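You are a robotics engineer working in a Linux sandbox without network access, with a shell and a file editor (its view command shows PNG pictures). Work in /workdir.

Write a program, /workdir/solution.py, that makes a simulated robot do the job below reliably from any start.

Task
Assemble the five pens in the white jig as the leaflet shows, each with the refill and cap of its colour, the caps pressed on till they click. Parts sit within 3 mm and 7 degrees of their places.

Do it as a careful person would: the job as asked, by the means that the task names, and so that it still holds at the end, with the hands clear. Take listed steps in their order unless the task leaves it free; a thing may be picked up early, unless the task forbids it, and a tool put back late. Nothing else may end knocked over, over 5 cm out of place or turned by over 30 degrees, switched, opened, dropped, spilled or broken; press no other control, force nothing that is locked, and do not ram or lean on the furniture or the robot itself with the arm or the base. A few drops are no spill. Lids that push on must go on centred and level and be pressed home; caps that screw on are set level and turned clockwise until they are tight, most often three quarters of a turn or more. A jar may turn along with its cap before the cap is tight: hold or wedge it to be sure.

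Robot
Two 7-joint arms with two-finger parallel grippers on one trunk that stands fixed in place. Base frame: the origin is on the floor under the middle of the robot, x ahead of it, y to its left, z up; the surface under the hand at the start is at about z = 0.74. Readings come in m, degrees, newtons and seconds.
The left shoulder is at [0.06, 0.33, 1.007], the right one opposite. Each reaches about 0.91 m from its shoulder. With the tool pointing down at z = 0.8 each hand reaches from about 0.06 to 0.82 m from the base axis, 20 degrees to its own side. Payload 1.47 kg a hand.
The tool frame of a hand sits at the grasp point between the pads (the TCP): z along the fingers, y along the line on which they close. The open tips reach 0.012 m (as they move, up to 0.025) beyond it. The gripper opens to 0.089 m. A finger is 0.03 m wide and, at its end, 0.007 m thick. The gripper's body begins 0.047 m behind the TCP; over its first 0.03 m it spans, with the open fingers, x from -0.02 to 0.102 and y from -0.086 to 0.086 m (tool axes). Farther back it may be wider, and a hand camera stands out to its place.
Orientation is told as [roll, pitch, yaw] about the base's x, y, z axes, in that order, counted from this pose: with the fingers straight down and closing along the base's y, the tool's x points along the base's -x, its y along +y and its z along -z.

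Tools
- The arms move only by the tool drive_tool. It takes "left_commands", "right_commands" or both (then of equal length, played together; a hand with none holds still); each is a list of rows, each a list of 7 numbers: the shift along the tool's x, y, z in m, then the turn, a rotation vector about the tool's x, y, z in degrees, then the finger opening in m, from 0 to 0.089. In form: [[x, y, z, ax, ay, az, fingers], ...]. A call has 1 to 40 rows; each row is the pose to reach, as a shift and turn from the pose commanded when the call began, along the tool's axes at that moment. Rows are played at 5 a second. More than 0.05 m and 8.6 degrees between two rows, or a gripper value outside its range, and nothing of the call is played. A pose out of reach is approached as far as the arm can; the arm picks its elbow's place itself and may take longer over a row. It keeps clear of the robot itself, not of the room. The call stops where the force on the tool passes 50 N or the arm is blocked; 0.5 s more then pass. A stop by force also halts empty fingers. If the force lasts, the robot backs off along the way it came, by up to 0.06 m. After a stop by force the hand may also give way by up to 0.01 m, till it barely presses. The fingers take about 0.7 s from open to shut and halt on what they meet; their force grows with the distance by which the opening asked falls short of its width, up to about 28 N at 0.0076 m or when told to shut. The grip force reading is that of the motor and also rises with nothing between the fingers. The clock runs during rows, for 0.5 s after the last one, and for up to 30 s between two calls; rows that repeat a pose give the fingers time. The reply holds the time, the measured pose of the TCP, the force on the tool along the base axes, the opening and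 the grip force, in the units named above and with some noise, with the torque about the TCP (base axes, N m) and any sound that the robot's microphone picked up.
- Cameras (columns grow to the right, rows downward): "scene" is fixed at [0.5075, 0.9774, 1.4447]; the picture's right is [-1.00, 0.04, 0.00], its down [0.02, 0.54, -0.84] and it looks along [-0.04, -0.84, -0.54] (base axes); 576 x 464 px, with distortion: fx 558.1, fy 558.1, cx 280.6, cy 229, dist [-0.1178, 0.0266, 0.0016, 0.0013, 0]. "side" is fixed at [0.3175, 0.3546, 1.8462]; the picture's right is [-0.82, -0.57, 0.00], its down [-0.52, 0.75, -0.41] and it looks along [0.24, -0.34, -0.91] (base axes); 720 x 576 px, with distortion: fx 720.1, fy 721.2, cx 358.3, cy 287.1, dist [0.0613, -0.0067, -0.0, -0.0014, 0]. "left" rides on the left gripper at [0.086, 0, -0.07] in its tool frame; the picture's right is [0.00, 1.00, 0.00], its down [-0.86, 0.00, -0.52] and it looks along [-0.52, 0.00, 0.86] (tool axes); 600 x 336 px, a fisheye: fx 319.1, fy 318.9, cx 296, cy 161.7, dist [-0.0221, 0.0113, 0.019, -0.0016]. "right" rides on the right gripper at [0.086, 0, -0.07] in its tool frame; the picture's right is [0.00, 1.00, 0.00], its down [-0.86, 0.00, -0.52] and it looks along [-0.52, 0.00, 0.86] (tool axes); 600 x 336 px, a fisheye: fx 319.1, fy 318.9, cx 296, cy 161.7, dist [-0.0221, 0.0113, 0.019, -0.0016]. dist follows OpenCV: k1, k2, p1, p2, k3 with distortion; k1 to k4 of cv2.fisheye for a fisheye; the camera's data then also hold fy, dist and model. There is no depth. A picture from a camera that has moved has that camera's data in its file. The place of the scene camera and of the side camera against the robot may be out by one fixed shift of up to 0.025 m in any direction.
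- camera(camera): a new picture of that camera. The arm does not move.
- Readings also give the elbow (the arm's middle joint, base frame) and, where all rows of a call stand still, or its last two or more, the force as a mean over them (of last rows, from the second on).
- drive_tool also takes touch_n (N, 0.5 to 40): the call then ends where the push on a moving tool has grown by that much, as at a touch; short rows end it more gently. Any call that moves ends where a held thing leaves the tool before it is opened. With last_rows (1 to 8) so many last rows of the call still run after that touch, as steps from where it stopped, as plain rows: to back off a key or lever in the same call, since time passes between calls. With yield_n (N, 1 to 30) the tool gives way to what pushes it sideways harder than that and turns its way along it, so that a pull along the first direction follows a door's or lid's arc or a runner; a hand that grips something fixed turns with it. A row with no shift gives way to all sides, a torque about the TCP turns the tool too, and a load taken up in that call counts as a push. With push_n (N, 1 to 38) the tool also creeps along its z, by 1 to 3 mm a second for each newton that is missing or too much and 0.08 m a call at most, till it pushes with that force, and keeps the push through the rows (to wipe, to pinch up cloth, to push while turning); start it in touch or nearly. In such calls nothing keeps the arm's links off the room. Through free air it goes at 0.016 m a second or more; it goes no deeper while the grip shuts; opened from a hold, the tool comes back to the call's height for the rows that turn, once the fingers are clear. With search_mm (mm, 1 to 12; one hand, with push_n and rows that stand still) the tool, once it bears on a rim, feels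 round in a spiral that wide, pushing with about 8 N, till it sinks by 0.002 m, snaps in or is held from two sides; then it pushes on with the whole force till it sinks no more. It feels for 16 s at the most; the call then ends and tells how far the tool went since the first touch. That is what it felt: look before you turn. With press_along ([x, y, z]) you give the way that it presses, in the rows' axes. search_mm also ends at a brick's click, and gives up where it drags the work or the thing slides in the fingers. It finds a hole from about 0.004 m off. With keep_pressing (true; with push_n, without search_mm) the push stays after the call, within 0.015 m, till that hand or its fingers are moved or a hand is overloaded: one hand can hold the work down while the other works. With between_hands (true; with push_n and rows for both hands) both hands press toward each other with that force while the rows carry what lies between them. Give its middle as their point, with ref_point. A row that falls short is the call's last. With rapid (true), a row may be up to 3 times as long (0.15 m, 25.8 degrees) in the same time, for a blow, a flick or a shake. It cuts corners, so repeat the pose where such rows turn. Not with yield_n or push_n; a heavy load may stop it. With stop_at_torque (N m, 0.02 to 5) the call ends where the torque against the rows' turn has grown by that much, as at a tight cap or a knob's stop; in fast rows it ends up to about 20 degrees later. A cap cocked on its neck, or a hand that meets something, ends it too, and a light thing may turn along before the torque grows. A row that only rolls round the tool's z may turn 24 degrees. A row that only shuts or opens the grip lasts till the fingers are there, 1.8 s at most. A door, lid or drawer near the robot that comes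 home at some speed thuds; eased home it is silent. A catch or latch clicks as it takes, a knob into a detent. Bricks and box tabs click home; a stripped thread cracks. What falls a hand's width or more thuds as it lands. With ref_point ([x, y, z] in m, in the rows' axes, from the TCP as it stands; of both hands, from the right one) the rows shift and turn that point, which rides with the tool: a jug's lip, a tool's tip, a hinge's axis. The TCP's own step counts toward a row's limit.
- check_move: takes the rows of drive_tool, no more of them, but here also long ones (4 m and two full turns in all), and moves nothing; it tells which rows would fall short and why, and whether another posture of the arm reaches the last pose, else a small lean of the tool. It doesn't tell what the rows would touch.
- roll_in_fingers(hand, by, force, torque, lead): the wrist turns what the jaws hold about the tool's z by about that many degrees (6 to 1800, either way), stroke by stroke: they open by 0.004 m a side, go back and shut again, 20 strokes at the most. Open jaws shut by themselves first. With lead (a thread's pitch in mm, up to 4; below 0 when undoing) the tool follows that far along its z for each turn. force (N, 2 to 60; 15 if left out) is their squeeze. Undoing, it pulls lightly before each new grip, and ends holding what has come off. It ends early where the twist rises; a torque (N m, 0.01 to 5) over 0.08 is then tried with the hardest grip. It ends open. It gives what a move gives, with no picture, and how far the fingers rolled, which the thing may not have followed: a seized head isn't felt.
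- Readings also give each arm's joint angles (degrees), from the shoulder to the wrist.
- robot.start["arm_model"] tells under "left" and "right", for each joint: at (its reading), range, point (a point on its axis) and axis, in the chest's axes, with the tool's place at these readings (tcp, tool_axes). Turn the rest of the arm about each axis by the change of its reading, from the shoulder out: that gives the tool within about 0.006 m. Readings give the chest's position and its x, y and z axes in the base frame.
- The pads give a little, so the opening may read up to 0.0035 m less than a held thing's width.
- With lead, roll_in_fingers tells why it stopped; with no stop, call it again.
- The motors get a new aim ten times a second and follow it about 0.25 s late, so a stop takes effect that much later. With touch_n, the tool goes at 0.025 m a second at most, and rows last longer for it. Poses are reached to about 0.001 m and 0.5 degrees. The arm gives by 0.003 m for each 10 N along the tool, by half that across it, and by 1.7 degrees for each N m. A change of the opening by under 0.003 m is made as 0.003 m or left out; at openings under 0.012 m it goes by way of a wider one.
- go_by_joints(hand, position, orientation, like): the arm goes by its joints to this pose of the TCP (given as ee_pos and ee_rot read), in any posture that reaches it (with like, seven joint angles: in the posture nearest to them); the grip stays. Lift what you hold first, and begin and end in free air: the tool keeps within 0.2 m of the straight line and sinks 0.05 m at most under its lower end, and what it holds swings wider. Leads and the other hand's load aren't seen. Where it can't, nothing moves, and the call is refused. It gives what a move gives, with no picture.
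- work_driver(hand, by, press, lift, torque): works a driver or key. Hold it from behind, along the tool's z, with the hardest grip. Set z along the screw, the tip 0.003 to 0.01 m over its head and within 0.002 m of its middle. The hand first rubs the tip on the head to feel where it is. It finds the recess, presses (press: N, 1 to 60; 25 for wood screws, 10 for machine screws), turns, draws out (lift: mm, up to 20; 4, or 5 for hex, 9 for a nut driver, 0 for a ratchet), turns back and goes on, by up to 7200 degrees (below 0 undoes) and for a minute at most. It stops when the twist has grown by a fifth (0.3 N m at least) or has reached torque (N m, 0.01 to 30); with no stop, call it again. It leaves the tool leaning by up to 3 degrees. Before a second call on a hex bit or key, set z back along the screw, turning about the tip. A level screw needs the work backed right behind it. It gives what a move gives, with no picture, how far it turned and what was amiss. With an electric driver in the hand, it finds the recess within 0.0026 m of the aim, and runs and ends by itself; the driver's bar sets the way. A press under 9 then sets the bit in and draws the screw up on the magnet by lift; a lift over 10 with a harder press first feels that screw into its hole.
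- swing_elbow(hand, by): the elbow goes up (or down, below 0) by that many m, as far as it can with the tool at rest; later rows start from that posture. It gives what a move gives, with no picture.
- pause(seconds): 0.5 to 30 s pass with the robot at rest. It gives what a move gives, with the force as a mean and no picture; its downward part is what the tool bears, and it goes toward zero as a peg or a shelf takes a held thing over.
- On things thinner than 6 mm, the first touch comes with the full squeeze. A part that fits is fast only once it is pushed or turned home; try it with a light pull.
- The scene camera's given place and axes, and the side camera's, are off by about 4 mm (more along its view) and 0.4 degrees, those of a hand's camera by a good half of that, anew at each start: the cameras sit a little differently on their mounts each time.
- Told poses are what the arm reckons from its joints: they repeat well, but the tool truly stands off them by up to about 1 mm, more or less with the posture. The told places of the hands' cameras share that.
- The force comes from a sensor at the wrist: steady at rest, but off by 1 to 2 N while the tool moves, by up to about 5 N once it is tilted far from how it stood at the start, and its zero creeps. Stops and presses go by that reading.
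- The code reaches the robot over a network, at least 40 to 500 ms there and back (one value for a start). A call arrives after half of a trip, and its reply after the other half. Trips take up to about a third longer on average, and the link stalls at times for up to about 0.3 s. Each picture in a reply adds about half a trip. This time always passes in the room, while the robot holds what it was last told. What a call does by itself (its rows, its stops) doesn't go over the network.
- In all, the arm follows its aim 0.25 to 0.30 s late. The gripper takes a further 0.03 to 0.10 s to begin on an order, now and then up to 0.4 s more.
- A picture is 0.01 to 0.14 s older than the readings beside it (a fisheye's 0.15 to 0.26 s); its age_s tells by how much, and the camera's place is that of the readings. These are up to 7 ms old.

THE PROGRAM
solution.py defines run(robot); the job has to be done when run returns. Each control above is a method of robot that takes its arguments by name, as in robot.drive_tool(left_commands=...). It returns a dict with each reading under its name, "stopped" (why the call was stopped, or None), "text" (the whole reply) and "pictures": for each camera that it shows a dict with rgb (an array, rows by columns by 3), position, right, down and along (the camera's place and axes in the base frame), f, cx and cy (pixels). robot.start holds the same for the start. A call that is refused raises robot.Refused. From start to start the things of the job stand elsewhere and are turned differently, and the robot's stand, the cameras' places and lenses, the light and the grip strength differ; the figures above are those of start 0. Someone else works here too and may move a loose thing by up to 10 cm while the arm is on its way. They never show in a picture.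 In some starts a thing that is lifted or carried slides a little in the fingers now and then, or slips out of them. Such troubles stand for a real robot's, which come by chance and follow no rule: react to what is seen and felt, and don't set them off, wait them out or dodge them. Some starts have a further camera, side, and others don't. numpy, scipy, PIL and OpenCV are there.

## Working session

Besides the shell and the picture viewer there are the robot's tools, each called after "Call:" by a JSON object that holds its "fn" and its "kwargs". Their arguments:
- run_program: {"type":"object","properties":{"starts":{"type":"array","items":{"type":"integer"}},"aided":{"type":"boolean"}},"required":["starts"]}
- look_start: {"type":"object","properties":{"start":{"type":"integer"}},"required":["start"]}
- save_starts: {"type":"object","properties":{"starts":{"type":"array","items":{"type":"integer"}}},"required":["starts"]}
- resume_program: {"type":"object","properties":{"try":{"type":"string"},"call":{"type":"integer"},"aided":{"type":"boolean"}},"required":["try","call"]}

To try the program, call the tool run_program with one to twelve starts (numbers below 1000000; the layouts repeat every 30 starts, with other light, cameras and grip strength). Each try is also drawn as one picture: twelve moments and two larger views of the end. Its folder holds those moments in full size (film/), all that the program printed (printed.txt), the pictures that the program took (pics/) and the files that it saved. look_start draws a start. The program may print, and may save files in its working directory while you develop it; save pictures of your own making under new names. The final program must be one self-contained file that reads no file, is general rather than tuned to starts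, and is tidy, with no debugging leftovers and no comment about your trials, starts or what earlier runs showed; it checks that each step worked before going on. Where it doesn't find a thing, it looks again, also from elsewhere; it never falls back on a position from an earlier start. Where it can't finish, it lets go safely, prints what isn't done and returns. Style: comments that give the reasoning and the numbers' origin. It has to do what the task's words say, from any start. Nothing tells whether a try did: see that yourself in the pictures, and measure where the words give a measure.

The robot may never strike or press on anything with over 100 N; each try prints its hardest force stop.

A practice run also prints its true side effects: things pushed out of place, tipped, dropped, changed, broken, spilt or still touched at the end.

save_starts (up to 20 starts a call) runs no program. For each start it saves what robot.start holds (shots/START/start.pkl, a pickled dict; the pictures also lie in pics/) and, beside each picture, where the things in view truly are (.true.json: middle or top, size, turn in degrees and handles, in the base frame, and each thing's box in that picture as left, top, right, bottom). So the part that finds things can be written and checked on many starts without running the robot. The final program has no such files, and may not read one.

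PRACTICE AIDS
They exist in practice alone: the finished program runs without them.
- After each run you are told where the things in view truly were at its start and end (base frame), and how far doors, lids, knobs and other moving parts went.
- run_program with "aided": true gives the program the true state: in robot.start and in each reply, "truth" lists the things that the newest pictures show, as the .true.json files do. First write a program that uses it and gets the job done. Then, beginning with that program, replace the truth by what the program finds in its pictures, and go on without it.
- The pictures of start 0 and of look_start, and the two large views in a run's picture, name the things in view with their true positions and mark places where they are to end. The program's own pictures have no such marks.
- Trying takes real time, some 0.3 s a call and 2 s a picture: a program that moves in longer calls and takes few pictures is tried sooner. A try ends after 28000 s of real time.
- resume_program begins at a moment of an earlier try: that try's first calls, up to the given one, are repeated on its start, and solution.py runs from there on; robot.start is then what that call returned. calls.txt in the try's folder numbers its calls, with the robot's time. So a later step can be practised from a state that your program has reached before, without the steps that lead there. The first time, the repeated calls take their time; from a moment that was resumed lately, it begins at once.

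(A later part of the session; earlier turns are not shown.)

```bash
cd /workdir && cat src/c_things.py src/d_hand.py
```

```text
# ---------------------------------------------------------------- the things
def chroma(colour):
    """A colour without its brightness; near 0 for black and grey."""
    return (colour - colour.mean()) / (colour.mean() + 25)


class Part:
    """A barrel, refill, ring or cap: stacked cylinders on an axis that points up from its foot."""

    def __init__(self, kind, slot):
        self.kind, self.slot = kind, slot
        self.foot, self.axis = np.zeros(3), UP
        self.sunk = 0.0             # so much of it is hidden in a rack or in the jig
        self.tint = None            # unknown until its colour has been read
        self.pen = slot             # the jig's hole that it belongs to

    def __str__(self):
        return f"the {self.kind.name} of pen {self.pen + 1}"

    def at(self, length):
        return self.foot + length * self.axis

    @property
    def top(self):
        return self.at(self.kind.length)

    def solids(self):
        return {(self.kind.name, self.slot, index): (self.foot, self.axis, low, high, radius)
                for index, (low, high, radius, _) in enumerate(self.kind.sections)}

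    def facing(self, view):
        """Across the axis: the direction to the camera, the one aside of it, and the distance."""
        sight = view.eye - self.foot
        sight = sight - (sight @ self.axis) * self.axis
        return unit(sight), np.cross(self.axis, unit(sight)), np.linalg.norm(sight)

    def outlines(self, view):
        """The two sides and the end arcs of each matt section; chrome only mirrors its surroundings."""
        near, side, distance = self.facing(view)
        lines = []
        for index, (low, high, radius, paint) in enumerate(self.kind.sections):
            tint = {"own": self.tint, "brass": BRASS, "chrome": None}[paint]
            if tint is None:
                continue
            # In the shade between the fingers the colour fades, and only a dark shape is left.
            shade = tint + 0.25 * DARK

            def rim(lengths, angles):
                around = np.outer(np.cos(angles), near) + np.outer(np.sin(angles), side)
                return self.at(np.reshape(lengths, (-1, 1))) + radius * around

            edge = np.arccos(min(radius / distance, 0.95))
            arc = np.linspace(-0.9, 0.9, 14)
            start = max(low, self.sunk)
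            lengths = np.linspace(start + MM, high - MM, 6 if paint == "brass" else 18)
            pieces = [(rim(lengths, sign * edge), shade) for sign in (-1, 1)]
            if self.kind is REFILL:                         # it ends in a ball
                beyond = unit(np.cross(self.top - view.eye, side))
                beyond *= np.sign(beyond @ self.axis)
                ball = np.outer(np.cos(arc * 1.5), beyond) + np.outer(np.sin(arc * 1.5), side)
                pieces.append((self.at(high) + radius * ball, shade))
            elif self.kind is CAP:                          # it ends under the chrome dome
                pieces.append((rim(high, arc * edge), shade))
            else:
                pieces.append((rim(high, np.pi + arc * (np.pi - edge)), shade))
            if index > 0 and self.tint is not None:         # the neck stands out from the barrel's colour
                pieces.append((rim(low, arc * edge), unit(BRASS - self.tint)))
            elif self.sunk <= low:
                pieces.append((rim(low, arc * edge), shade))
            key = (self.kind.name, self.slot, index)
            lines += [Outline(view, points, self.at((start + high) / 2), way, key) for points, way in pieces]
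        return lines

    def locate(self, view, modes, others=()):
        """Fit the part to a picture and return the share of its outline that shows.

        modes are the ways in which it may be off: pairs of likely shifts of its foot and its top.
        """
        modes = np.array(modes)
        others = [part for part in others if part is not self]

        def bent(values):
            foot_shift, top_shift = np.tensordot(values, modes, 1)
            other = copy.copy(self)
            other.foot = self.foot + foot_shift
            other.axis = unit(self.top + top_shift - other.foot)
            return other

        def trace(values):
            other = bent(values)
            return other.outlines(view), others + [other]

        values, support = fit(trace, np.ones(len(modes)))
        if support > SEEN:
            found = bent(values)
            self.foot, self.axis = found.foot, found.axis
        return support

    def paint(self, view, others):
        """The colours along the side that faces the camera."""
        low, high, radius, _ = self.kind.sections[0]
        points = self.at(np.linspace(max(low, self.sunk) + 4 * MM, high - 4 * MM, 20)[:, None])
        points = points + radius * self.facing(view)[0]
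        solids = [solid for part in others if part is not self for solid in part.solids().values()]
        pixels = view.project(points)
        return view.colours(pixels)[view.shows(pixels) & ~behind(view.eye, points, solids)]


SEEN = 0.45                         # a thing is there if this share of its outline is found


def swaying(foot, top):
    """The modes of a standing part whose ends may be off by so much."""
    return [pair for way in (AHEAD, LEFT) for pair in ((foot * way, 0 * way), (0 * way, top * way))]


def dark_spot(view, middle, radius):
    angles = np.linspace(0, 2 * np.pi, 24, endpoint=False)
    circle = np.stack([np.cos(angles), np.sin(angles), 0 * angles], axis=1)
    return Outline(view, middle + radius * circle, middle, DARK, None)


class Jig:
    """The white block: five holes in a row along its own y, each with a colour dot in front."""

    def __init__(self, x, y, yaw):
        self.middle, self.yaw = np.array([x, y, JIG_TOP]), yaw

    def hole(self, pen):
        return self.middle + turn(self.yaw) @ [0, (2 - pen) * PITCH, 0]

    def dot(self, pen):
        return self.hole(pen) - DOT_OFFSET * turn(self.yaw)[:, 0]

    def moved(self, x, y, yaw):
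        return Jig(self.middle[0] + x, self.middle[1] + y, self.yaw + yaw)

    def outlines(self, view, filled=()):
        return ([dark_spot(view, self.dot(pen), DOT_RADIUS) for pen in range(PENS)]
                + [dark_spot(view, self.hole(pen), HOLE_RADIUS) for pen in range(PENS) if pen not in filled])

    @staticmethod
    def find(view):
        """Look for the pattern of ten dark spots anywhere on the table."""
        points, colours, seen = view.plan(JIG_TOP, (0.6, 0.0), 0.4, 2 * MM)
        grey = cv2.GaussianBlur(colours.min(axis=2), (0, 0), 1.0)
        ground = cv2.morphologyEx(grey, cv2.MORPH_CLOSE, cv2.getStructuringElement(cv2.MORPH_ELLIPSE, (11, 11)))
        spotted = np.minimum(1 - grey / (ground + 1), 0.3) * seen
        spots = np.array([(x, y * PITCH) for x in (0, -DOT_OFFSET) for y in range(-2, 3)])
        for guess in sweep(points, spotted, spots, spots + [0, PITCH / 2], np.arange(-30, 31, 3), 3):
            jig = Jig(*guess)
            values, support = fit(lambda values: (jig.moved(*values).outlines(view), ()), [2 * MM, 2 * MM, 2])
            jig = jig.moved(*values)
            # With a spot out of sight, the pattern could sit one hole off.
            rows = np.array([place(pen) for place in (jig.hole, jig.dot) for pen in range(PENS)])
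            ends = [Edges(jig.outlines(view)[pen::PENS]).support() for pen in (0, PENS - 1)]
            if min(support, *ends) > SEEN and view.shows(view.project(rows)).all():
                return jig
        return None


class Rack:
    """A dark block with two rows of five parts. Its own x runs along the rows."""

    def __init__(self, kinds, top):
        self.middle, self.yaw = np.array([0.0, 0.0, top]), 0.0
        self.parts = [Part(kind, slot) for kind in kinds for slot in range(PENS)]
        self.taken = []

    def home(self, part):
        """Where the foot of this part stands in the rack."""
        return self.middle + turn(self.yaw) @ [(part.slot - 2) * PITCH, part.kind.side,
                                               part.kind.stored - self.middle[2]]

    def put(self, x, y, yaw):
        self.middle, self.yaw = np.array([x, y, self.middle[2]]), yaw
        for part in self.parts:
            part.foot, part.axis = self.home(part), UP
            part.sunk = self.middle[2] - part.kind.stored
        return self

    def placed(self, x, y, yaw):
        """A copy at another place."""
        other = copy.copy(self)
        other.parts = [copy.copy(part) for part in self.parts]
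        return other.put(x, y, yaw)

    @property
    def pose(self):
        return np.array([*self.middle[:2], self.yaw])

    def outlines(self, view):
        """The block's silhouette: its lower edge on the sides that face the camera, else its upper edge."""
        lines = []
        for quarter in range(4):
            out, along, _ = turn(self.yaw + 90 * quarter).T
            depth, width = RACK_SIZE[quarter % 2], RACK_SIZE[1 - quarter % 2]
            points = self.middle + out * depth / 2 + np.outer(np.linspace(-0.45, 0.45, 30), along * width)
            if (view.eye - self.middle) @ out > depth / 2:
                points[:, 2] = TABLE
            lines.append(Outline(view, points, self.middle, DARK, None))
        for part in self.taken:
            if part.kind in (BARREL, REFILL):               # these leave a hole
                hole = level(self.home(part), self.middle[2])
                lines.append(dark_spot(view, hole, part.kind.width / 2 + 0.6 * MM))
        return lines + [line for part in self.parts for line in part.outlines(view)]

    def match(self, view, guess, spread):
        """The pose near a guess that fits the picture best, and the share of the outlines found."""
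        def trace(values):
            other = self.placed(*(guess + values))
            return other.outlines(view), other.parts

        values, support = fit(trace, spread)
        return guess + values, support

    def follow(self, view):
        """Check that the rack still stands where it was, and refine its place."""
        pose, support = self.match(view, self.pose, [2 * MM, 2 * MM, 1])
        if support > SEEN:
            self.put(*pose)
        return support > SEEN

    def find(self, view):
        """Look for a dark rectangle of the rack's size with its parts on it, anywhere in the picture."""
        points, colours, seen = view.plan((self.middle[2] + TABLE) / 2, view.position, 0.45, 4 * MM)
        grey = colours.mean(axis=2)
        table = np.percentile(grey[seen], 70)
        dark = np.clip((0.7 - grey / table) / 0.15, -1, 1) * seen       # the racks are half as bright
        grid = np.mgrid[-0.14:0.141:0.008, -0.084:0.085:0.008].reshape(2, -1).T
        beyond = (np.abs(grid) - np.array(RACK_SIZE) / 2).max(axis=1)
        matches = []
        for guess in sweep(points, dark, grid[beyond < 0], grid[beyond > 4 * MM], np.arange(-75, 76, 5), 3):
            pose, _ = self.match(view, np.array(guess), [8 * MM, 8 * MM, 4])
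            pose, support = self.match(view, pose, [2 * MM, 2 * MM, 1])
            feet = np.array([part.foot for part in self.placed(*pose).parts])
            if view.shows(view.project(feet)).mean() > 0.5:
                matches.append((support, *pose))
        if not matches or max(matches)[0] < SEEN:
            return False
        self.put(*max(matches)[1:])
        return True


# ---------------------------------------------------------------- the hands
SHOULDER = np.array([0.06, 0.33, 1.007])            # the left one; the right one lies opposite
# From the arm model: the wrist's centre lies 0.247 m behind the TCP and 0.076 m
# toward the shoulder, and the stretched arm holds it 0.649 m from the shoulder.
WRIST_BACK, WRIST_ASIDE, REACH = 0.247, 0.076, 0.632


def hand_points(opening):
    """Points on the parts of a hand that come near the work, in the tool frame."""
    half = opening / 2 / MM
    # Up the outside of a finger, in mm: (half width in x, y, z).
    finger = np.array([(15, half, 25), (15, half + 7, 25), (15, half + 7, 17), (9, half + 14, 17),
                       (9, half + 14, -14), (13, half + 16, -16), (13, half + 53, -39)])
    rows = np.vstack([np.linspace(a, b, 7) for a, b in zip(finger, finger[1:])])
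    fingers = [(across * x, side * y, z) for x, y, z in rows for across in np.linspace(-1, 1, 7) for side in (-1, 1)]
    body = np.mgrid[-30:31:10, -55:56:10, -47:-46].reshape(3, -1).T
    camera = np.mgrid[60:105:7, -21:22:7, -55:-54].reshape(3, -1).T
    return np.vstack([fingers, body, camera]) * MM


class Hand:
    """One arm with its gripper and camera."""

    def __init__(self, cell, name):
        self.cell, self.name = cell, name
        self.side = 1 if name == "left" else -1
        self.shoulder = SHOULDER * [1, self.side, 1]
        self.asked = WIDE
        self.mount, self.gain = np.zeros(6), None
        self.jig = None             # as this hand sees it: the two arms differ by about a millimetre

    def read(self, what):
        return self.cell.reading[f"{self.name}_{what}"]

    @property
    def position(self):
        return np.array(self.read("ee_pos"))

    @property
    def axes(self):
        return tool_axes(*self.read("ee_rot"))

    @property
    def opening(self):
        return self.read("opening")

    @property
    def load(self):
        """The force with which the work pushes the tool up."""
        return self.read("contact_force")[2]

    def bearing(self, point):
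        """The direction from the shoulder to a point."""
        return np.degrees(np.arctan2(*(point - self.shoulder)[1::-1]))

    def stretch(self, position, axes):
        """How far the wrist's centre lies from the shoulder in this pose."""
        way = position - WRIST_BACK * axes[:, 2] - self.shoulder
        return np.linalg.norm(way - WRIST_ASIDE * unit(way - (way @ axes[:, 2]) * axes[:, 2]))

    def within_reach(self, position, axes):
        """The position, drawn toward the shoulder as far as need be."""
        inward = unit((self.shoulder - position) * [1, 1, 0])
        while self.stretch(position, axes) > REACH:
            position = position + 5 * MM * inward
        return position

    def drive(self, rows, **guards):
        rows = [[float(value) for value in (*row, self.asked)] for row in rows]
        self.cell.reading = self.cell.robot.drive_tool(**{f"{self.name}_commands": rows}, **guards)
        return self.cell.reading["stopped"]

    def row(self, position, axes):
        """The row that leads from the present pose to this one."""
        return [*self.axes.T @ (position - self.position),
                *Rotation.from_matrix(self.axes.T @ axes).as_rotvec(degrees=True)]

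    def follow(self, poses, step=40 * MM, **guards):
        """Go through these (position, axes) on straight lines. Returns why it stopped, if it did."""
        path, (position, axes) = [], (self.position, self.axes)
        for goal, goal_axes in poses:
            swing = Rotation.from_matrix(axes.T @ goal_axes).as_rotvec(degrees=True)
            count = int(max(np.linalg.norm(goal - position) / step, np.linalg.norm(swing) / 8)) + 1
            for share in np.arange(1, count + 1) / count:
                path.append((position + share * (goal - position),
                             axes @ Rotation.from_rotvec(share * swing, degrees=True).as_matrix()))
            position, axes = goal, goal_axes
        path += [path[-1]] * 2      # the arm follows late, and the pictures later still
        for start in range(0, len(path), 40):
            stopped = self.drive([self.row(*pose) for pose in path[start:start + 40]], **guards)
            if stopped:
                return stopped
        return None

    def go(self, position, axes, via=(), step=40 * MM, precise=False):
        """Move through free air, and check the arrival."""
        stopped = self.follow([*via, (position, axes)], step)
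        for _ in range(2):
            row = self.row(position, axes)
            miss, slant = np.linalg.norm(row[:3]), np.linalg.norm(row[3:])
            if stopped or (miss < (0.3 * MM if precise else 2 * MM) and slant < (0.4 if precise else 1.5)):
                break
            stopped = self.follow([(position, axes)], step)
        if stopped or np.linalg.norm(self.position - position) > 5 * MM:
            raise Trouble(f"the {self.name} hand did not reach {position.round(3)}: {stopped}")

    def rise(self, height, step=20 * MM):
        """Straight up, if the TCP is lower."""
        if self.position[2] < height - MM:
            self.follow([(self.position + (height - self.position[2]) * UP, self.axes)], step)

    def grip(self, opening):
        self.asked = opening
        self.drive([[0] * 6])

    def look(self):
        picture = self.cell.robot.camera(camera=self.name)["pictures"][self.name]
        view = View(picture, self.position, self.axes, self.opening, self.mount, self.gain)
        if self.gain is None:       # the grey table fills most of a first, wide view
            self.gain = view.gain = 110 / np.median(view.raw[view.free > 0], axis=0)
        return view

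    def park(self):
        """Out of the other hand's way, beside the own shoulder."""
        self.rise(0.98)
        place = np.array([0.36, self.side * 0.40, 1.06])
        self.go(place, tool_axes(0, 0, self.bearing(place) - 25))
```

```bash
cd /workdir && cat src/e_work.py
```

```text
# ---------------------------------------------------------------- the work
# A hold is how a part lies in the fingers: its foot and its axis in the tool frame.
Hold = namedtuple("Hold", "foot axis")
GAP = 10 * MM                       # the fingers open this much wider than a part
HOVER = 25 * MM                     # a part is looked at this far above what it goes onto

# What a part has to pass first on its way down, and what stands highest while it is carried.
ENTRY = {BARREL: JIG_TOP, REFILL: NECK_TOP, RING: REFILL_TOP, CAP: REFILL_TOP}
HIGHEST = {BARREL: REFILL.stored + REFILL.length, REFILL: REFILL_TOP, RING: REFILL_TOP,
           CAP: CAP.seated + CAP.length}


def planned_hold(kind, lean):
    """The part upright through the middle of the pads, with the tool leaning outward."""
    axis = tool_axes(0, -lean, 0).T @ UP
    middle = (max(kind.tips, 0) + min(kind.length, kind.tips + 30 * MM)) / 2     # of what is gripped
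    # The corner of the pad on the camera's side is the hand's lowest point.
    corner = np.array([15 * MM, 0, FINGERTIP])
    depth = (middle - kind.tips + corner @ axis) / axis[2]
    return Hold(depth * UP - middle * axis, axis)


def carrying(hold, foot, yaw):
    """The tool's pose that holds the part upright with its foot at this place."""
    axes = tool_axes(0, np.degrees(np.arctan2(hold.axis[0], -hold.axis[2])), yaw)
    return foot - axes @ hold.foot, axes


class Cell:
    """The work place: the robot, the jig and racks, and what has been set so far."""

    def __init__(self, robot):
        self.robot, self.reading = robot, robot.start
        self.left, self.right = Hand(self, "left"), Hand(self, "right")
        self.rack = None
        self.built = []             # the parts that are in the jig

    def in_pen(self, kind, pen):
        return next((part for part in self.built if part.kind is kind and part.pen == pen), None)

    # ---- finding things

    def search(self, hand, find, spots, what):
        """Look down on the table from one spot after the other until find(view) gives something."""
        hand.rise(0.98)
        hand.asked = WIDE
        for x, y, height in spots:
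            place = np.array([x, y, height])
            axes = tool_axes(0, 0, min(hand.bearing(place) - 10, 0))
            hand.go(hand.within_reach(place, axes), axes)
            view = hand.look()
            found = find(view)
            if found:
                return found, view
        raise Trouble(f"{what} is nowhere to be seen")

    def calibrate(self, hand):
        """Find the jig, then the camera's true place on the hand from views of it all round."""
        spots = [(x, hand.side * y, 1.02) for x in (0.53, 0.62, 0.43) for y in (0.04, -0.08, 0.16)]
        jig, _ = self.search(hand, Jig.find, spots, "the jig")
        yaw = hand.bearing(jig.middle) - 8
        low = hand.within_reach(level(jig.middle, 0.92) - 0.02 * turn(yaw)[:, 0], tool_axes(0, 0, yaw))
        # Turns on the spot show the tool's axis; height and lean tell shift from tilt.
        poses = [(low, tool_axes(0, 0, yaw - swing)) for swing in (0, 45, 90)]
        poses += [(low + 0.09 * UP - 0.03 * turn(yaw)[:, 0], tool_axes(0, 0, yaw - 20)),
                  (low - 0.03 * UP, tool_axes(0, -25, yaw)), (low - 0.03 * UP, tool_axes(0, 0, yaw))]
        views = []
        for position, axes in poses:
            hand.go(hand.within_reach(position, axes), axes)
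            views.append(hand.look())
        # The told mount is a few mm out, so the jig is first fitted to each view by itself.
        seen = [jig.moved(*fit(lambda values: (jig.moved(*values).outlines(view), ()), [4 * MM, 4 * MM, 1])[0])
                for view in views]
        mount, jig = self.adjust(views, seen)

        def trace(values):
            moved = jig.moved(*values[6:])
            return [line for view in views for line in moved.outlines(view.mounted(mount + values[:6]))], ()

        values, support = fit(trace, [2 * MM] * 3 + [0.3] * 3 + [2 * MM] * 2 + [0.5], search=False)
        if support < 0.7:
            raise Trouble(f"the {hand.name} camera's views of the jig do not agree")
        hand.mount, hand.jig = mount + values[:6], jig.moved(*values[6:])
        view = views[0].mounted(hand.mount)
        white = [hand.jig.dot(pen) + PITCH / 2 * LEFT for pen in range(1, PENS)]
        hand.gain = view.gain = 150 / np.median(view.lookup(view.raw, view.project(np.array(white)),
                                                            cv2.INTER_LINEAR), axis=0)
        return view.colours(view.project(np.array([hand.jig.dot(pen) for pen in range(PENS)])))

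    @staticmethod
    def adjust(views, seen):
        """The mount and the one jig that explain where the jig appeared in each view."""
        def spots(jig):
            return np.array([place(pen) for place in (jig.hole, jig.dot) for pen in range(PENS)])

        def misfit(values):
            points = spots(seen[0].moved(*values[6:]))
            return np.concatenate([(view.mounted(values[:6]).project(points) - view.project(spots(jig))).ravel()
                                   for view, jig in zip(views, seen)] + [values / spread])

        spread = np.array([3 * MM] * 3 + [0.3] * 3 + [5 * MM] * 2 + [1])
        values = least_squares(misfit, np.zeros(9), x_scale=spread, loss="soft_l1").x
        return values[:6], seen[0].moved(*values[6:])

    def find_rack(self, hand):
        """Search for the rack, nearest to its last known place first; then look at it closely."""
        rack = self.rack
        spots = [(x, hand.side * y, 1.04) for y in (0.22, 0.34, 0.10) for x in (0.50, 0.62, 0.38)]
        if rack.middle[0]:
            spots.insert(0, (rack.middle[0] - 0.06, rack.middle[1], 1.04))
        self.search(hand, rack.find, spots, "the rack")
        # Seen from aside of the rows, the parts do not hide each other.
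        yaw = min(rack.yaw - 45, hand.bearing(rack.middle) - 10)
        axes = tool_axes(0, 0, yaw)
        hand.go(hand.within_reach(level(rack.middle, 0.96) - 0.02 * turn(yaw)[:, 0], axes), axes)
        view = hand.look()
        if not (rack.follow(view) or rack.find(view)):
            raise Trouble("the rack is lost again")
        return view

    def read_colours(self, view, dots):
        """Give each barrel, refill and cap the pen whose dot has its colour."""
        for kind in (BARREL, REFILL, CAP):
            parts = [part for part in self.rack.parts if part.kind is kind]
            if not parts:
                continue
            paints = [part.paint(view, self.rack.parts) for part in parts]
            if min(map(len, paints)) < 4:
                raise Trouble(f"a {kind.name} is hidden")
            unlike = np.array([[np.linalg.norm(chroma(np.median(paint, axis=0)) - chroma(dot)) for dot in dots]
                               for paint in paints])
            for row, pen in zip(*linear_sum_assignment(unlike)):
                if unlike[row].argmin() != pen:
                    raise Trouble(f"the colour of a {kind.name} is unclear")
                colour = chroma(dots[pen])
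                parts[row].pen = pen
                parts[row].tint = unit(colour) if np.linalg.norm(colour) > 0.15 else DARK

    # ---- planning

    def clearance(self, hand, points, but):
        """The least distance from these points to the table, the blocks and the standing parts."""
        least = points[:, 2].min() - TABLE
        for middle, yaw, size in ((self.rack.middle, self.rack.yaw, RACK_SIZE),
                                  (hand.jig.middle - DOT_OFFSET / 2 * AHEAD, hand.jig.yaw, JIG_SIZE)):
            local = (points - middle) @ turn(yaw)
            beside = (np.abs(local[:, :2]) - np.array(size) / 2).max(axis=1)
            least = min(least, np.maximum(beside, local[:, 2]).min())
        for part in self.rack.parts + self.built:
            if not but(part):
                beside = np.linalg.norm(points[:, :2] - part.top[:2], axis=1) - part.kind.width / 2
                least = min(least, np.maximum(beside, points[:, 2] - part.top[2]).min())
        return least

    def cost(self, hand, part, hold, foot, yaw, but):
        """How awkward it is to hold the part at this place with this yaw."""
        position, axes = carrying(hold, foot, yaw)
        high = position + (self.carry_height(part.kind) - foot[2]) * UP
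        strain = hand.stretch(high, axes) - REACH
        # The last joint ends where the yaw passes the arm's bearing; the elbow then has to swing.
        twist = yaw - hand.bearing(foot) + 8
        if strain > 10 * MM or twist > 42:
            return np.inf
        room = self.clearance(hand, position + hand_points(part.kind.width + GAP) @ axes.T, but)
        return (max(strain, 0) / MM * 5 + max(twist, 0) * 0.3 + abs(twist + 10) * 0.02
                + max(4 - room / MM, 0) * 8 + max(8 - room / MM, 0) * 0.5)

    @staticmethod
    def carry_height(kind):
        return HIGHEST[kind] + HOVER

    def plan(self, hand, part):
        """The lean for the grip, the yaw at the rack and the yaw at the jig."""
        seat = level(hand.jig.hole(part.pen), part.kind.seated)
        yaws = np.arange(-130, 61, 5)
        best = (np.inf,)
        for lean in range(0, 36, 4):
            if lean * 0.4 > best[0]:
                break
            hold = planned_hold(part.kind, lean)
            if part.kind is CAP:
                # The clip points along the rack, and has to point away from the dot. Both yaws
                # are thus off by the same angle; past 25 degrees the clip would meet a pad.
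                takes, puts = (block.yaw + np.arange(-25, 26, 5) for block in (self.rack, hand.jig))
            else:
                takes = puts = yaws
            take = np.array([self.cost(hand, part, hold, part.foot, yaw, lambda other: other is part)
                             for yaw in takes])
            put = np.array([self.cost(hand, part, hold, seat, yaw,
                                      lambda other: other is part or (other in self.built and other.pen == part.pen))
                            for yaw in puts])
            if part.kind is CAP:
                take = put = (take + put + np.abs(puts - hand.jig.yaw) * 0.1) / 2
            best = min(best, (take.min() + put.min() + lean * 0.4, lean, takes[take.argmin()], puts[put.argmin()]))
        if not np.isfinite(best[0]):
            raise Trouble(f"{part} is out of reach")
        return best[1:]

    # ---- picking

    def sight_in_rack(self, hand, part):
        """Measure the part in a new picture. False if the rack is no longer where it was."""
        view = hand.look()
        return self.rack.follow(view) and part.locate(view, swaying(0.3 * MM, 1.5 * MM), self.rack.parts) > SEEN

    def pick(self, hand, part):
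        """Take the part from its rack. Returns its hold and the yaw to set it down with."""
        kind = part.kind
        for _ in range(4):
            lean, take, put = self.plan(hand, part)
            hold = planned_hold(kind, lean)
            position, axes = carrying(hold, part.foot, take)
            above = position + (kind.length - kind.tips + 15 * MM) * UP
            over = level(position, max(above[2], HIGHEST[kind] + HOVER + FINGERTIP))
            hand.asked = kind.width + GAP
            hand.go(above, axes, via=[(level(hand.position, max(hand.position[2], over[2])), hand.axes), (over, axes)])
            if self.sight_in_rack(hand, part):
                position, axes = carrying(hold, level(part.at(min(kind.tips + 12 * MM, kind.length)), part.foot[2]), take)
                hand.go(level(position, above[2]), axes, precise=True)
                touched = hand.follow([(position, axes)], 5 * MM, touch_n=4)
                # The rack may have been moved meanwhile, so the fingers shut only on what is seen between them.
                before = part.top
                if not touched and self.sight_in_rack(hand, part) and np.linalg.norm(part.top - before) < 3 * MM:
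                    hand.grip(0)
                    if abs(hand.opening - kind.width) < 2 * MM:
                        self.rack.parts.remove(part)
                        self.rack.taken.append(part)
                        flat = [1, 0, 1]    # the pads centre it
                        return Hold(flat * (hand.axes.T @ (part.foot - hand.position)),
                                    unit(flat * (hand.axes.T @ part.axis))), put
                    hand.grip(kind.width + GAP)
            self.find_rack(hand)
        raise Trouble(f"{part} could not be gripped")

    # ---- setting

    def sight_pen(self, hand, view, pen, held=()):
        """Measure the hole of a pen and what stands in it. Returns the hole's middle."""
        filled = [part.pen for part in self.built]
        around = self.built + list(held)
        values, support = fit(lambda values: (hand.jig.moved(*values, 0).outlines(view, filled), around), [MM, MM])
        hole = hand.jig.moved(*values * (support > SEEN), 0).hole(pen)
        barrel, refill, ring = (self.in_pen(kind, pen) for kind in (BARREL, REFILL, RING))
        if barrel:
            # A barrel rocks in its hole, and a refill leans on the neck.
            barrel.foot, barrel.axis = level(hole, BARREL.seated), UP
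            if barrel.locate(view, swaying(0.7 * MM, 1.5 * MM), around) < SEEN:
                raise Trouble(f"{barrel} is not seen in the jig")
        if ring:
            ring.foot, ring.axis = barrel.at(RING.seated - BARREL.seated), barrel.axis
        if refill:
            refill.foot, refill.axis = barrel.at(REFILL.seated - BARREL.seated), barrel.axis
            if refill.locate(view, swaying(0.7 * MM, 3 * MM), around) < SEEN:
                raise Trouble(f"{refill} is not seen in its barrel")
        return hole

    def sight_held(self, hand, view, part, hold, bumped):
        """Measure how the part lies in the fingers now.

        One camera cannot tell every motion from every other. But a part slides
        downward, by its weight, and a bump turns it about where it is gripped.
        """
        part.foot, part.axis, part.sunk = hand.position + hand.axes @ hold.foot, hand.axes @ hold.axis, -np.inf
        side, length = hand.axes[:, 1], part.kind.length
        across = np.cross(side, part.axis)
        pivot = (max((hold.foot[2] - FINGERTIP) / -hold.axis[2], 0) + length) / 2
        swing = np.radians(4 if bumped else 1) * across
        modes = [(6 * MM * UP, 6 * MM * UP), (-pivot * swing, (length - pivot) * swing),
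                 (0.5 * MM * across, 0.5 * MM * across), (0.4 * MM * side, 0.4 * MM * side),
                 (0.005 * length * side, 0 * UP)]
        if part.locate(view, modes) < SEEN:
            raise Trouble(f"{part} is not seen in the fingers")
        return Hold(hand.axes.T @ (part.foot - hand.position), hand.axes.T @ part.axis)

    def way_in(self, part, hole):
        """The way of the part's foot, from above what it has to pass down to its seat."""
        kind = part.kind
        if kind is BARREL:
            return [level(hole, JIG_TOP + 10 * MM), level(hole, kind.seated - 2 * MM)]
        neck = self.in_pen(BARREL, part.pen).top
        if kind is REFILL:
            return [neck + 10 * MM * UP, neck - 20 * MM * UP, level(hole, kind.seated - 2 * MM)]
        # Ring and cap first catch the leaning refill's top, then draw it to the barrel's axis.
        top = self.in_pen(REFILL, part.pen).top
        catch = level(0.8 * top + 0.2 * neck, REFILL_TOP)
        return [catch + 10 * MM * UP, catch - 6 * MM * UP, neck + 8 * MM * UP, level(neck, kind.seated - 2 * MM)]

    def set_down(self, hand, part, hold, yaw):
        """Carry the part to its pen and lower it to its seat. Returns the hole's middle and the hold."""
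        kind = part.kind
        hole = hand.jig.hole(part.pen)
        high = self.carry_height(kind)
        hand.rise(hand.position[2] + high - kind.stored)
        via = [carrying(hold, level(hole, high), yaw)]
        for attempt in range(7):
            hand.go(*carrying(hold, level(hole, ENTRY[kind] + HOVER), yaw), via=via, step=30 * MM)
            via = []
            if abs(hand.opening - kind.width) > 2 * MM:
                raise Trouble(f"{part} has left the fingers")
            view = hand.look()
            hold = self.sight_held(hand, view, part, hold, attempt > 0)
            hole = self.sight_pen(hand, view, part.pen, [part])
            # After two misses the aim itself is in doubt, so the tries go round it.
            aside = turn(100 * attempt)[:, 0] * (1.2 * MM if attempt > 1 else 0)
            poses = [carrying(hold, foot + aside, yaw) for foot in self.way_in(part, hole)]
            hand.go(*poses[0], precise=True)
            hand.follow(poses[1:], 3 * MM, touch_n=4)
            short = (hand.position + hand.axes @ hold.foot)[2] - kind.seated
            if short < 4 * MM:
                return hole, hold
            hand.rise(poses[0][0][2], 10 * MM)
        raise Trouble(f"{part} does not go into its place")

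    def nudge(self, hand, position, axes, down):
        """A step down or up that also takes back how far the arm has given way sideways."""
        hand.drive([hand.row(level(position, hand.position[2] - down), axes)] * 2)
        return self.reading.get("heard") == "snap"

    def press(self, hand, position, axes, limit):
        """Push down in steps of about 2 N till the click or this force; then take the load off."""
        zero, start, clicked = hand.load, hand.position[2], False
        for _ in range(25):
            clicked = self.nudge(hand, position, axes, 2 * MM)
            if clicked or hand.load - zero > limit or start - hand.position[2] > 8 * MM:
                break
        for _ in range(6):
            if hand.load - zero < 2:
                break
            clicked |= self.nudge(hand, position, axes, -min(0.6 * (hand.load - zero), 6) * MM)
        return clicked

    def assemble(self, hand, part):
        kind = part.kind
        hold, yaw = self.pick(hand, part)
        hole, hold = self.set_down(hand, part, hold, yaw)
        upright = carrying(hold, level(hole, kind.seated), yaw)
        if kind is CAP:
            if not self.press(hand, *upright, 30):
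                raise Trouble(f"{part} did not click")
        if kind is not REFILL:
            hand.follow([(level(upright[0], hand.position[2]), upright[1])])
        hand.grip(kind.width + GAP)
        hand.rise(max(kind.seated + kind.length, ENTRY[kind]) + 15 * MM + FINGERTIP)
        part.foot, part.axis = level(hole, kind.seated), UP
        part.sunk = {BARREL: JIG_TOP, REFILL: NECK_TOP}.get(kind, 0) - kind.seated
        self.built.append(part)
        view = hand.look()
        if kind is not CAP:
            self.sight_pen(hand, view, part.pen)
        if kind in (RING, CAP) and part.locate(view, swaying(MM, MM if kind is RING else 2 * MM), self.built) < SEEN:
            raise Trouble(f"{part} is not on its seat")

    def work(self, hand, rack):
        """Set all the parts of one rack, kind by kind, the nearest first."""
        self.rack = rack
        dots = self.calibrate(hand)
        self.read_colours(self.find_rack(hand), dots)
        for part in list(rack.parts):
            self.assemble(hand, part)
        hand.park()


def run(robot):
    cell = Cell(robot)
    try:
        cell.right.park()
        cell.work(cell.left, Rack((BARREL, REFILL), TABLE + 36 * MM))
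        cell.work(cell.right, Rack((RING, CAP), TABLE + 14 * MM))
    except Trouble as trouble:
        print("Not finished:", trouble)
```

```bash
cd /workdir && cat src/z_dev.py build.sh dv.py sv.py; ls runs tmp | head -80
```

```text
# ======== development hooks (not part of the final program)
import pickle, time, traceback, functools
np.set_printoptions(suppress=True)
_N=[0]; _CELL=[None]; _TRUTH=[None]
def _f(v):
    if isinstance(v,Hold): return f"foot {np.round(v.foot*1000,1)} lean {np.degrees(np.arctan2(-v.axis[0],-v.axis[2])):.1f} side {np.degrees(v.axis[1]):.1f}"
    if isinstance(v,tuple): return '('+', '.join(_f(a) for a in v)+')'
    if isinstance(v,np.ndarray): return str(v.round(4)).replace('\n','')
    if isinstance(v,View): return 'view'
    if isinstance(v,float): return '%.4g'%v
    return str(v)
_LOG=open('log.txt','w')
def _log(*a): print('%6.1f'%_CELL[0].reading['time_s'],*a,file=_LOG,flush=True)
_init=Cell.__init__
def _i(self,robot): _init(self,robot); _CELL[0]=self
Cell.__init__=_i
def _look(self):
    r=self.cell.robot.camera(camera=self.name); picture=r['pictures'][self.name]; _TRUTH[0]=r.get('truth')
    view=View(picture,self.position,self.axes,self.opening,self.mount,self.gain)
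    if self.gain is None: self.gain=view.gain=110/np.median(view.raw[view.free>0],axis=0)
    _N[0]+=1
    def pl(ps): return [(p.kind.name,p.slot,p.pen,p.foot,p.axis,p.sunk,p.tint) for p in ps]
    c=self.cell
    pickle.dump(dict(picture=picture,position=self.position,axes=self.axes,opening=self.opening,mount=self.mount,gain=self.gain,truth=r.get('truth'),hand=self.name,
        jig=self.jig and (*self.jig.middle[:2],self.jig.yaw),built=pl(c.built),rack=c.rack and (c.rack.pose,c.rack.middle[2],pl(c.rack.parts))),open('v%03d.pkl'%_N[0],'wb'))
    _log('   look',_N[0],_f(self.position),self.read('ee_rot'))
    return view
Hand.look=_look
_drive=Hand.drive
def _d(self,rows,**g):
    s=_drive(self,rows,**g); r=self.cell.reading
    if s or g or r.get('heard') or abs(self.load)>3: _log('   drive',len(rows),g,_f(self.position),self.read('ee_rot'),'F',self.read('contact_force'),'op',self.opening,(s or '')[:70],r.get('heard') or '')
    return s
Hand.drive=_d
_loc=Part.locate
def _l(self,view,modes,others=(),**k):
    f,t=self.foot,self.top; s=_loc(self,view,modes,others,**k); e=''
    for th in _TRUTH[0] or []:
        if self.kind.name in th['name'] and 'centre' in th and np.linalg.norm(np.array(th['centre'])-self.at(self.kind.length/2))<0.015:
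            e=f"true-est {np.round((np.array(th['centre'])-self.at(self.kind.length/2))*1000,1)} tilt {th['tilt']}"
    _log('   locate',self,'%.2f'%s,'dfoot',np.round((self.foot-f)*1000,1),'dtop',np.round((self.top-t)*1000,1),'tilt %.1f'%np.degrees(np.arccos(self.axis[2])),e)
    return s
Part.locate=_l
def _wrap(cls,name,after=None):
    f=getattr(cls,name)
    def g(self,*a,**k):
        r=f(self,*a,**k); _log(name,*[str(x) for x in a if isinstance(x,Part)],'->',_f(r),after(self,*a) if after else ''); return r
    setattr(cls,name,g)
for n in ('plan','pick','sight_held','set_down','press','assemble'): _wrap(Cell,n)
_wrap(Cell,'calibrate',lambda s,h:(_f(h.mount),_f(h.jig.middle),_f(h.jig.yaw),_f(h.gain)))
_wrap(Cell,'read_colours',lambda s,*a:[int(p.pen) for p in s.rack.parts])
_wrap(Rack,'find',lambda s,*a:_f(s.pose)); _wrap(Rack,'follow',lambda s,*a:_f(s.pose))
_ti=Trouble.__init__
def _t(self,*a): _ti(self,*a); _log('TROUBLE',*a); print('TROUBLE',_N[0],*a)
Trouble.__init__=_t
#!/bin/bash
cd /workdir
if [ "$1" = final ]; then cat src/[a-y]_*.py > solution.py; else cat src/[a-z]_*.py > solution.py; fi
python3 -c "import ast;ast.parse(open('solution.py').read())" && wc -l solution.py
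# dev helpers: load the sources, make views from pickles, draw overlays
import glob,pickle,sys,os
_src=''.join(open(f).read() for f in sorted(glob.glob('/workdir/src/[a-y]_*.py')))
exec(compile(_src,'core','exec'))
def oldview(f,mount=None,gain=None):
    r=pickle.load(open(f,'rb')); n,p=list(r['pictures'].items())[0]
    A=np.array([p['right'],p['down'],p['along']]); T=np.array([[0,1,0],[-0.857,0,-0.515],[-0.515,0,0.857]])
    U,_,V=np.linalg.svd(A.T@T); R=U@V; pos=np.array(p['position'])-R@[0.086,0,-0.07]
    op=r['r'][n+'_opening'] if 'r' in r else 0.014
    if mount is None:
        mount=np.load('/workdir/tmp/m%s.npy'%n[0].upper()); mount[3:]=np.degrees(mount[3:])
    v=View(p,pos,R,op,mount,np.ones(3) if gain is None else gain); v.rgb=p['rgb']; v.truth=r.get('truth'); return v
def overlay(v,outlines,parts=(),sc=3,box=None,mask=True):
    im=(255*(v.rgb[...,::-1]/255.)**0.75).astype(np.uint8); im=cv2.resize(im,None,fx=sc,fy=sc,interpolation=cv2.INTER_CUBIC)
    if mask:
        for c in cv2.findContours(1-v.free,cv2.RETR_LIST,cv2.CHAIN_APPROX_SIMPLE)[0]: cv2.polylines(im,[(c*sc+sc//2).astype(np.int32)],True,(255,255,0),1)
    if outlines:
        e=Edges(outlines,parts)
        if len(e.pixels):
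            o,w=e.measure(2.0)
            for p,a,b in zip(e.pixels,o,w):
                cv2.circle(im,tuple(np.round(((p+0.5)*sc-0.5)*8).astype(int)),8,(0,255,0) if abs(a)<1.2 and b>0.3 else (255,0,255),-1,cv2.LINE_AA,3)
    if box: im=im[box[1]*sc:box[3]*sc,box[0]*sc:box[2]*sc]
    return im
def sheet(ims,out='/workdir/tmp/a.png',W=1900):
    w=max(i.shape[1] for i in ims); h=max(i.shape[0] for i in ims)
    nc=max(1,min(len(ims),W//w)); nr=-(-len(ims)//nc); S=np.zeros((nr*h,nc*w,3),np.uint8)
    for k,i in enumerate(ims): S[k//nc*h:k//nc*h+i.shape[0],k%nc*w:k%nc*w+i.shape[1]]=i
    cv2.imwrite(out,S)
KINDS={k.name:k for k in (BARREL,REFILL,RING,CAP)}
def _parts(l):
    o=[]
    for n,slot,pen,foot,axis,sunk,tint in l:
        p=Part(KINDS[n],slot); p.pen,p.foot,p.axis,p.sunk,p.tint=pen,foot,axis,sunk,tint; o.append(p)
    return o
def rv(run,n):
    d=pickle.load(open(glob.glob('/workdir/runs/%03d_*/v%03d.pkl'%(run,n))[0],'rb'))
    v=View(d['picture'],d['position'],d['axes'],d['opening'],d['mount'],d['gain']); v.rgb=d['picture']['rgb']; v.truth=d['truth']; v.d=d
    v.built=_parts(d['built']); v.jig=d['jig'] and Jig(*d['jig']); v.rack=None
    if d['rack']:
        v.rack=Rack((),d['rack'][1]); v.rack.put(*d['rack'][0]); v.rack.parts=_parts(d['rack'][2]); have={(p.kind.name,p.slot) for p in v.rack.parts}; v.rack.taken=[Part(k,i) for k in ((BARREL,REFILL) if d['rack'][1]>0.76 else ()) for i in range(5) if (k.name,i) not in have]
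    return v
# sv.py run scale box n n n : show views with the model known before the look
from dv import *
run=int(sys.argv[1]); sc=int(sys.argv[2]); box=tuple(map(int,sys.argv[3].split(','))) if ',' in sys.argv[3] else None
ims=[]
for a in sys.argv[4:]:
    raw=a.endswith('r'); n=int(a.rstrip('r'))
    v=rv(run,n); ps=v.built+(v.rack.parts if v.rack and v.rack.middle[0] else [])
    ol=[l for p in v.built for l in p.outlines(v)]+(v.rack.outlines(v) if v.rack and v.rack.middle[0] else [])
    im=overlay(v,[] if raw else ol,ps,sc,box,mask=not raw).copy(); cv2.putText(im,str(n),(5,20),0,0.7,(0,255,255),2); ims.append(im)
sheet(ims)
runs:
003_start0
004_start0
005_start0
006_start0
007_start0
008_start0
009_start0
010_start0
011_start0
012_start0
013_start0

tmp:
L.png
R.png
a.png
b.png
dims.py
h.py
jigs.pkl
mL.npy
mR.npy
o0
o1
scenes.png
t1.py
t2.py
t3.py
```

Call:
{"fn": "run_program", "kwargs": {"starts": [0,1,7], "aided": true}}

```text
start 0: the program ran to its end; ended at 521 s after 298 calls; force stops 0; side effects: none; picture: runs/014_start0/film.png
truly, at the start (base frame, m): pen barrel middle [0.666, 0.277, 0.789], turned -78.0 degrees; pen refill middle [0.599, 0.208, 0.795], turned -78.0 degrees; centre ring middle [0.508, -0.201, 0.768], turned -92.0 degrees; pen barrel middle [0.549, 0.251, 0.789], turned -78.0 degrees; pen refill middle [0.717, 0.234, 0.795], turned -78.0 degrees; centre ring middle [0.548, -0.202, 0.768], turned -92.0 degrees; pen barrel middle [0.705, 0.286, 0.789], turned -78.0 degrees; pen refill middle [0.638, 0.217, 0.795], turned -78.0 degrees; centre ring middle [0.588, -0.203, 0.768], turned -92.0 degrees; pen barrel middle [0.588, 0.26, 0.789], turned -78.0 degrees; pen refill middle [0.56, 0.199, 0.795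], turned -78.0 degrees; centre ring middle [0.628, -0.205, 0.768], turned -92.0 degrees; pen barrel middle [0.627, 0.269, 0.789], turned -78.0 degrees; pen refill middle [0.678, 0.226, 0.795], turned -78.0 degrees; centre ring middle [0.668, -0.206, 0.768], turned -92.0 degrees; pen cap middle [0.588, -0.255, 0.784], turned -92.0 degrees
truly, at the end (base frame, m): pen barrel middle [0.638, 0.06, 0.789], turned -97.0 degrees; pen refill middle [0.638, 0.06, 0.813], turned -92.0 degrees; centre ring middle [0.638, 0.06, 0.82], turned -107.0 degrees; pen barrel middle [0.638, 0.02, 0.789], turned -93.0 degrees; pen refill middle [0.638, 0.02, 0.813], turned -93.0 degrees; centre ring middle [0.638, 0.02, 0.82], turned -82.0 degrees; pen barrel middle [0.638, -0.02, 0.789], turned -108.0 degrees; pen refill middle [0.637, -0.02, 0.813], turned -97.0 degrees; centre ring middle [0.638, -0.02, 0.82], turned -83.0 degrees; pen barrel middle [0.638, -0.06, 0.789], turned -102.0 degrees; pen refill middle [0.638, -0.06, 0.813], turned -92.0 degrees; centre ring middle [0.638, -0.06, 0.82], turned -82.0 degrees; pen barrel middle [0.638, -0.1, 0.789], turned -98.0 degrees; pen refill middle [0.638, -0.1, 0.813], turned -102.0 degrees; centre ring middle [0.668, -0.206, 0.768], turned -92.0 degrees; pen cap middle [0.588, -0.256, 0.784], turned -92.0 degrees
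TROUBLE 74 the barrel of pen 4 is not seen in the jig
Not finished: the barrel of pen 4 is not seen in the jig

start 1: the program ran to its end; ended at 305 s after 187 calls; force stops 0; side effects: refill orange is still touched; picture: runs/014_start1/film.png
truly, at the start (base frame, m): pen barrel middle [0.633, 0.293, 0.789], turned -88.0 degrees; pen refill middle [0.555, 0.238, 0.795], turned -88.0 degrees; centre ring middle [0.567, -0.098, 0.768], turned -90.0 degrees; pen barrel middle [0.513, 0.289, 0.789], turned -88.0 degrees; pen refill middle [0.675, 0.242, 0.795], turned -88.0 degrees; centre ring middle [0.607, -0.097, 0.768], turned -90.0 degrees; pen barrel middle [0.673, 0.295, 0.789], turned -88.0 degrees; pen refill middle [0.595, 0.239, 0.795], turned -88.0 degrees; centre ring middle [0.647, -0.097, 0.768], turned -90.0 degrees; pen barrel middle [0.553, 0.291, 0.789], turned -88.0 degrees; pen refill middle [0.515, 0.236, 0.795], turned -88.0 degrees; centre ring middle [0.687, -0.097, 0.768], turned -90.0 degrees; pen barrel middle [0.593, 0.292, 0.789], turned -88.0 degrees; pen refill middle [0.636, 0.24, 0.795], turned -88.0 degrees; centre ring middle [0.727, -0.097, 0.768], turned -90.0 degrees; pen cap middle [0.648, -0.149, 0.784], turned -90.0 degrees
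truly, at the end (base frame, m): pen barrel middle [0.638, 0.16, 0.789], turned -101.0 degrees; pen refill middle [0.638, 0.16, 0.813], turned -92.0 degrees; centre ring middle [0.567, -0.098, 0.768], turned -90.0 degrees; pen barrel middle [0.638, 0.12, 0.789], turned -104.0 degrees; pen refill middle [0.676, 0.243, 0.795], turned -88.0 degrees; centre ring middle [0.607, -0.097, 0.768], turned -90.0 degrees; pen barrel middle [0.638, 0.08, 0.789], turned -103.0 degrees; pen refill middle [0.638, 0.08, 0.813], turned -97.0 degrees; centre ring middle [0.647, -0.097, 0.768], turned -90.0 degrees; pen barrel middle [0.638, 0.04, 0.789], turned -107.0 degrees; pen refill middle [0.638, 0.04, 0.813], turned -103.0 degrees; centre ring middle [0.687, -0.097, 0.768], turned -90.0 degrees; pen barrel middle [0.638, 0.0, 0.789], turned -114.0 degrees; pen refill middle [0.637, 0.01, 0.917], turned -111.0 degrees; centre ring middle [0.727, -0.097, 0.768], turned -90.0 degrees; pen cap middle [0.648, -0.149, 0.784], turned -90.0 degrees
TROUBLE 44 the left hand did not reach [ 0.638 -0.001  0.954]: None
Not finished: the left hand did not reach [ 0.638 -0.001  0.954]: None

start 7: the program ran to its end; ended at 9 s after 6 calls; force stops 0; side effects: none; picture: runs/014_start7/film.png
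truly, at the start (base frame, m): pen barrel middle [0.602, 0.085, 0.789], turned -81.0 degrees; pen refill middle [0.531, 0.02, 0.795], turned -81.0 degrees; centre ring middle [0.548, -0.273, 0.768], turned -103.0 degrees; pen barrel middle [0.483, 0.066, 0.789], turned -81.0 degrees; pen refill middle [0.65, 0.039, 0.795], turned -81.0 degrees; centre ring middle [0.587, -0.282, 0.768], turned -103.0 degrees; pen barrel middle [0.641, 0.092, 0.789], turned -81.0 degrees; pen refill middle [0.571, 0.027, 0.795], turned -81.0 degrees; centre ring middle [0.626, -0.291, 0.768], turned -103.0 degrees; pen barrel middle [0.523, 0.073, 0.789], turned -81.0 degrees; pen refill middle [0.492, 0.014, 0.795], turned -81.0 degrees; centre ring middle [0.665, -0.3, 0.768], turned -103.0 degrees; pen barrel middle [0.562, 0.079, 0.789], turned -81.0 degrees; pen refill middle [0.611, 0.033, 0.795], turned -81.0 degrees; centre ring middle [0.704, -0.309, 0.768], turned -103.0 degrees; pen cap middle [0.616, -0.342, 0.784], turned -103.0 degrees
truly, at the end (base frame, m): pen barrel middle [0.602, 0.085, 0.789], turned -81.0 degrees; pen refill middle [0.531, 0.02, 0.795], turned -81.0 degrees; centre ring middle [0.548, -0.273, 0.768], turned -103.0 degrees; pen barrel middle [0.483, 0.066, 0.789], turned -81.0 degrees; pen refill middle [0.65, 0.039, 0.795], turned -81.0 degrees; centre ring middle [0.587, -0.282, 0.768], turned -103.0 degrees; pen barrel middle [0.641, 0.092, 0.789], turned -81.0 degrees; pen refill middle [0.571, 0.027, 0.795], turned -81.0 degrees; centre ring middle [0.626, -0.291, 0.768], turned -103.0 degrees; pen barrel middle [0.523, 0.073, 0.789], turned -81.0 degrees; pen refill middle [0.492, 0.014, 0.795], turned -81.0 degrees; centre ring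 middle [0.665, -0.3, 0.768], turned -103.0 degrees; pen barrel middle [0.562, 0.079, 0.789], turned -81.0 degrees; pen refill middle [0.611, 0.033, 0.795], turned -81.0 degrees; centre ring middle [0.704, -0.309, 0.768], turned -103.0 degrees; pen cap middle [0.616, -0.342, 0.784], turned -103.0 degrees
TROUBLE 1 the left hand did not reach [ 0.604 -0.089  0.92 ]: None
Not finished: the left hand did not reach [ 0.604 -0.089  0.92 ]: None
```

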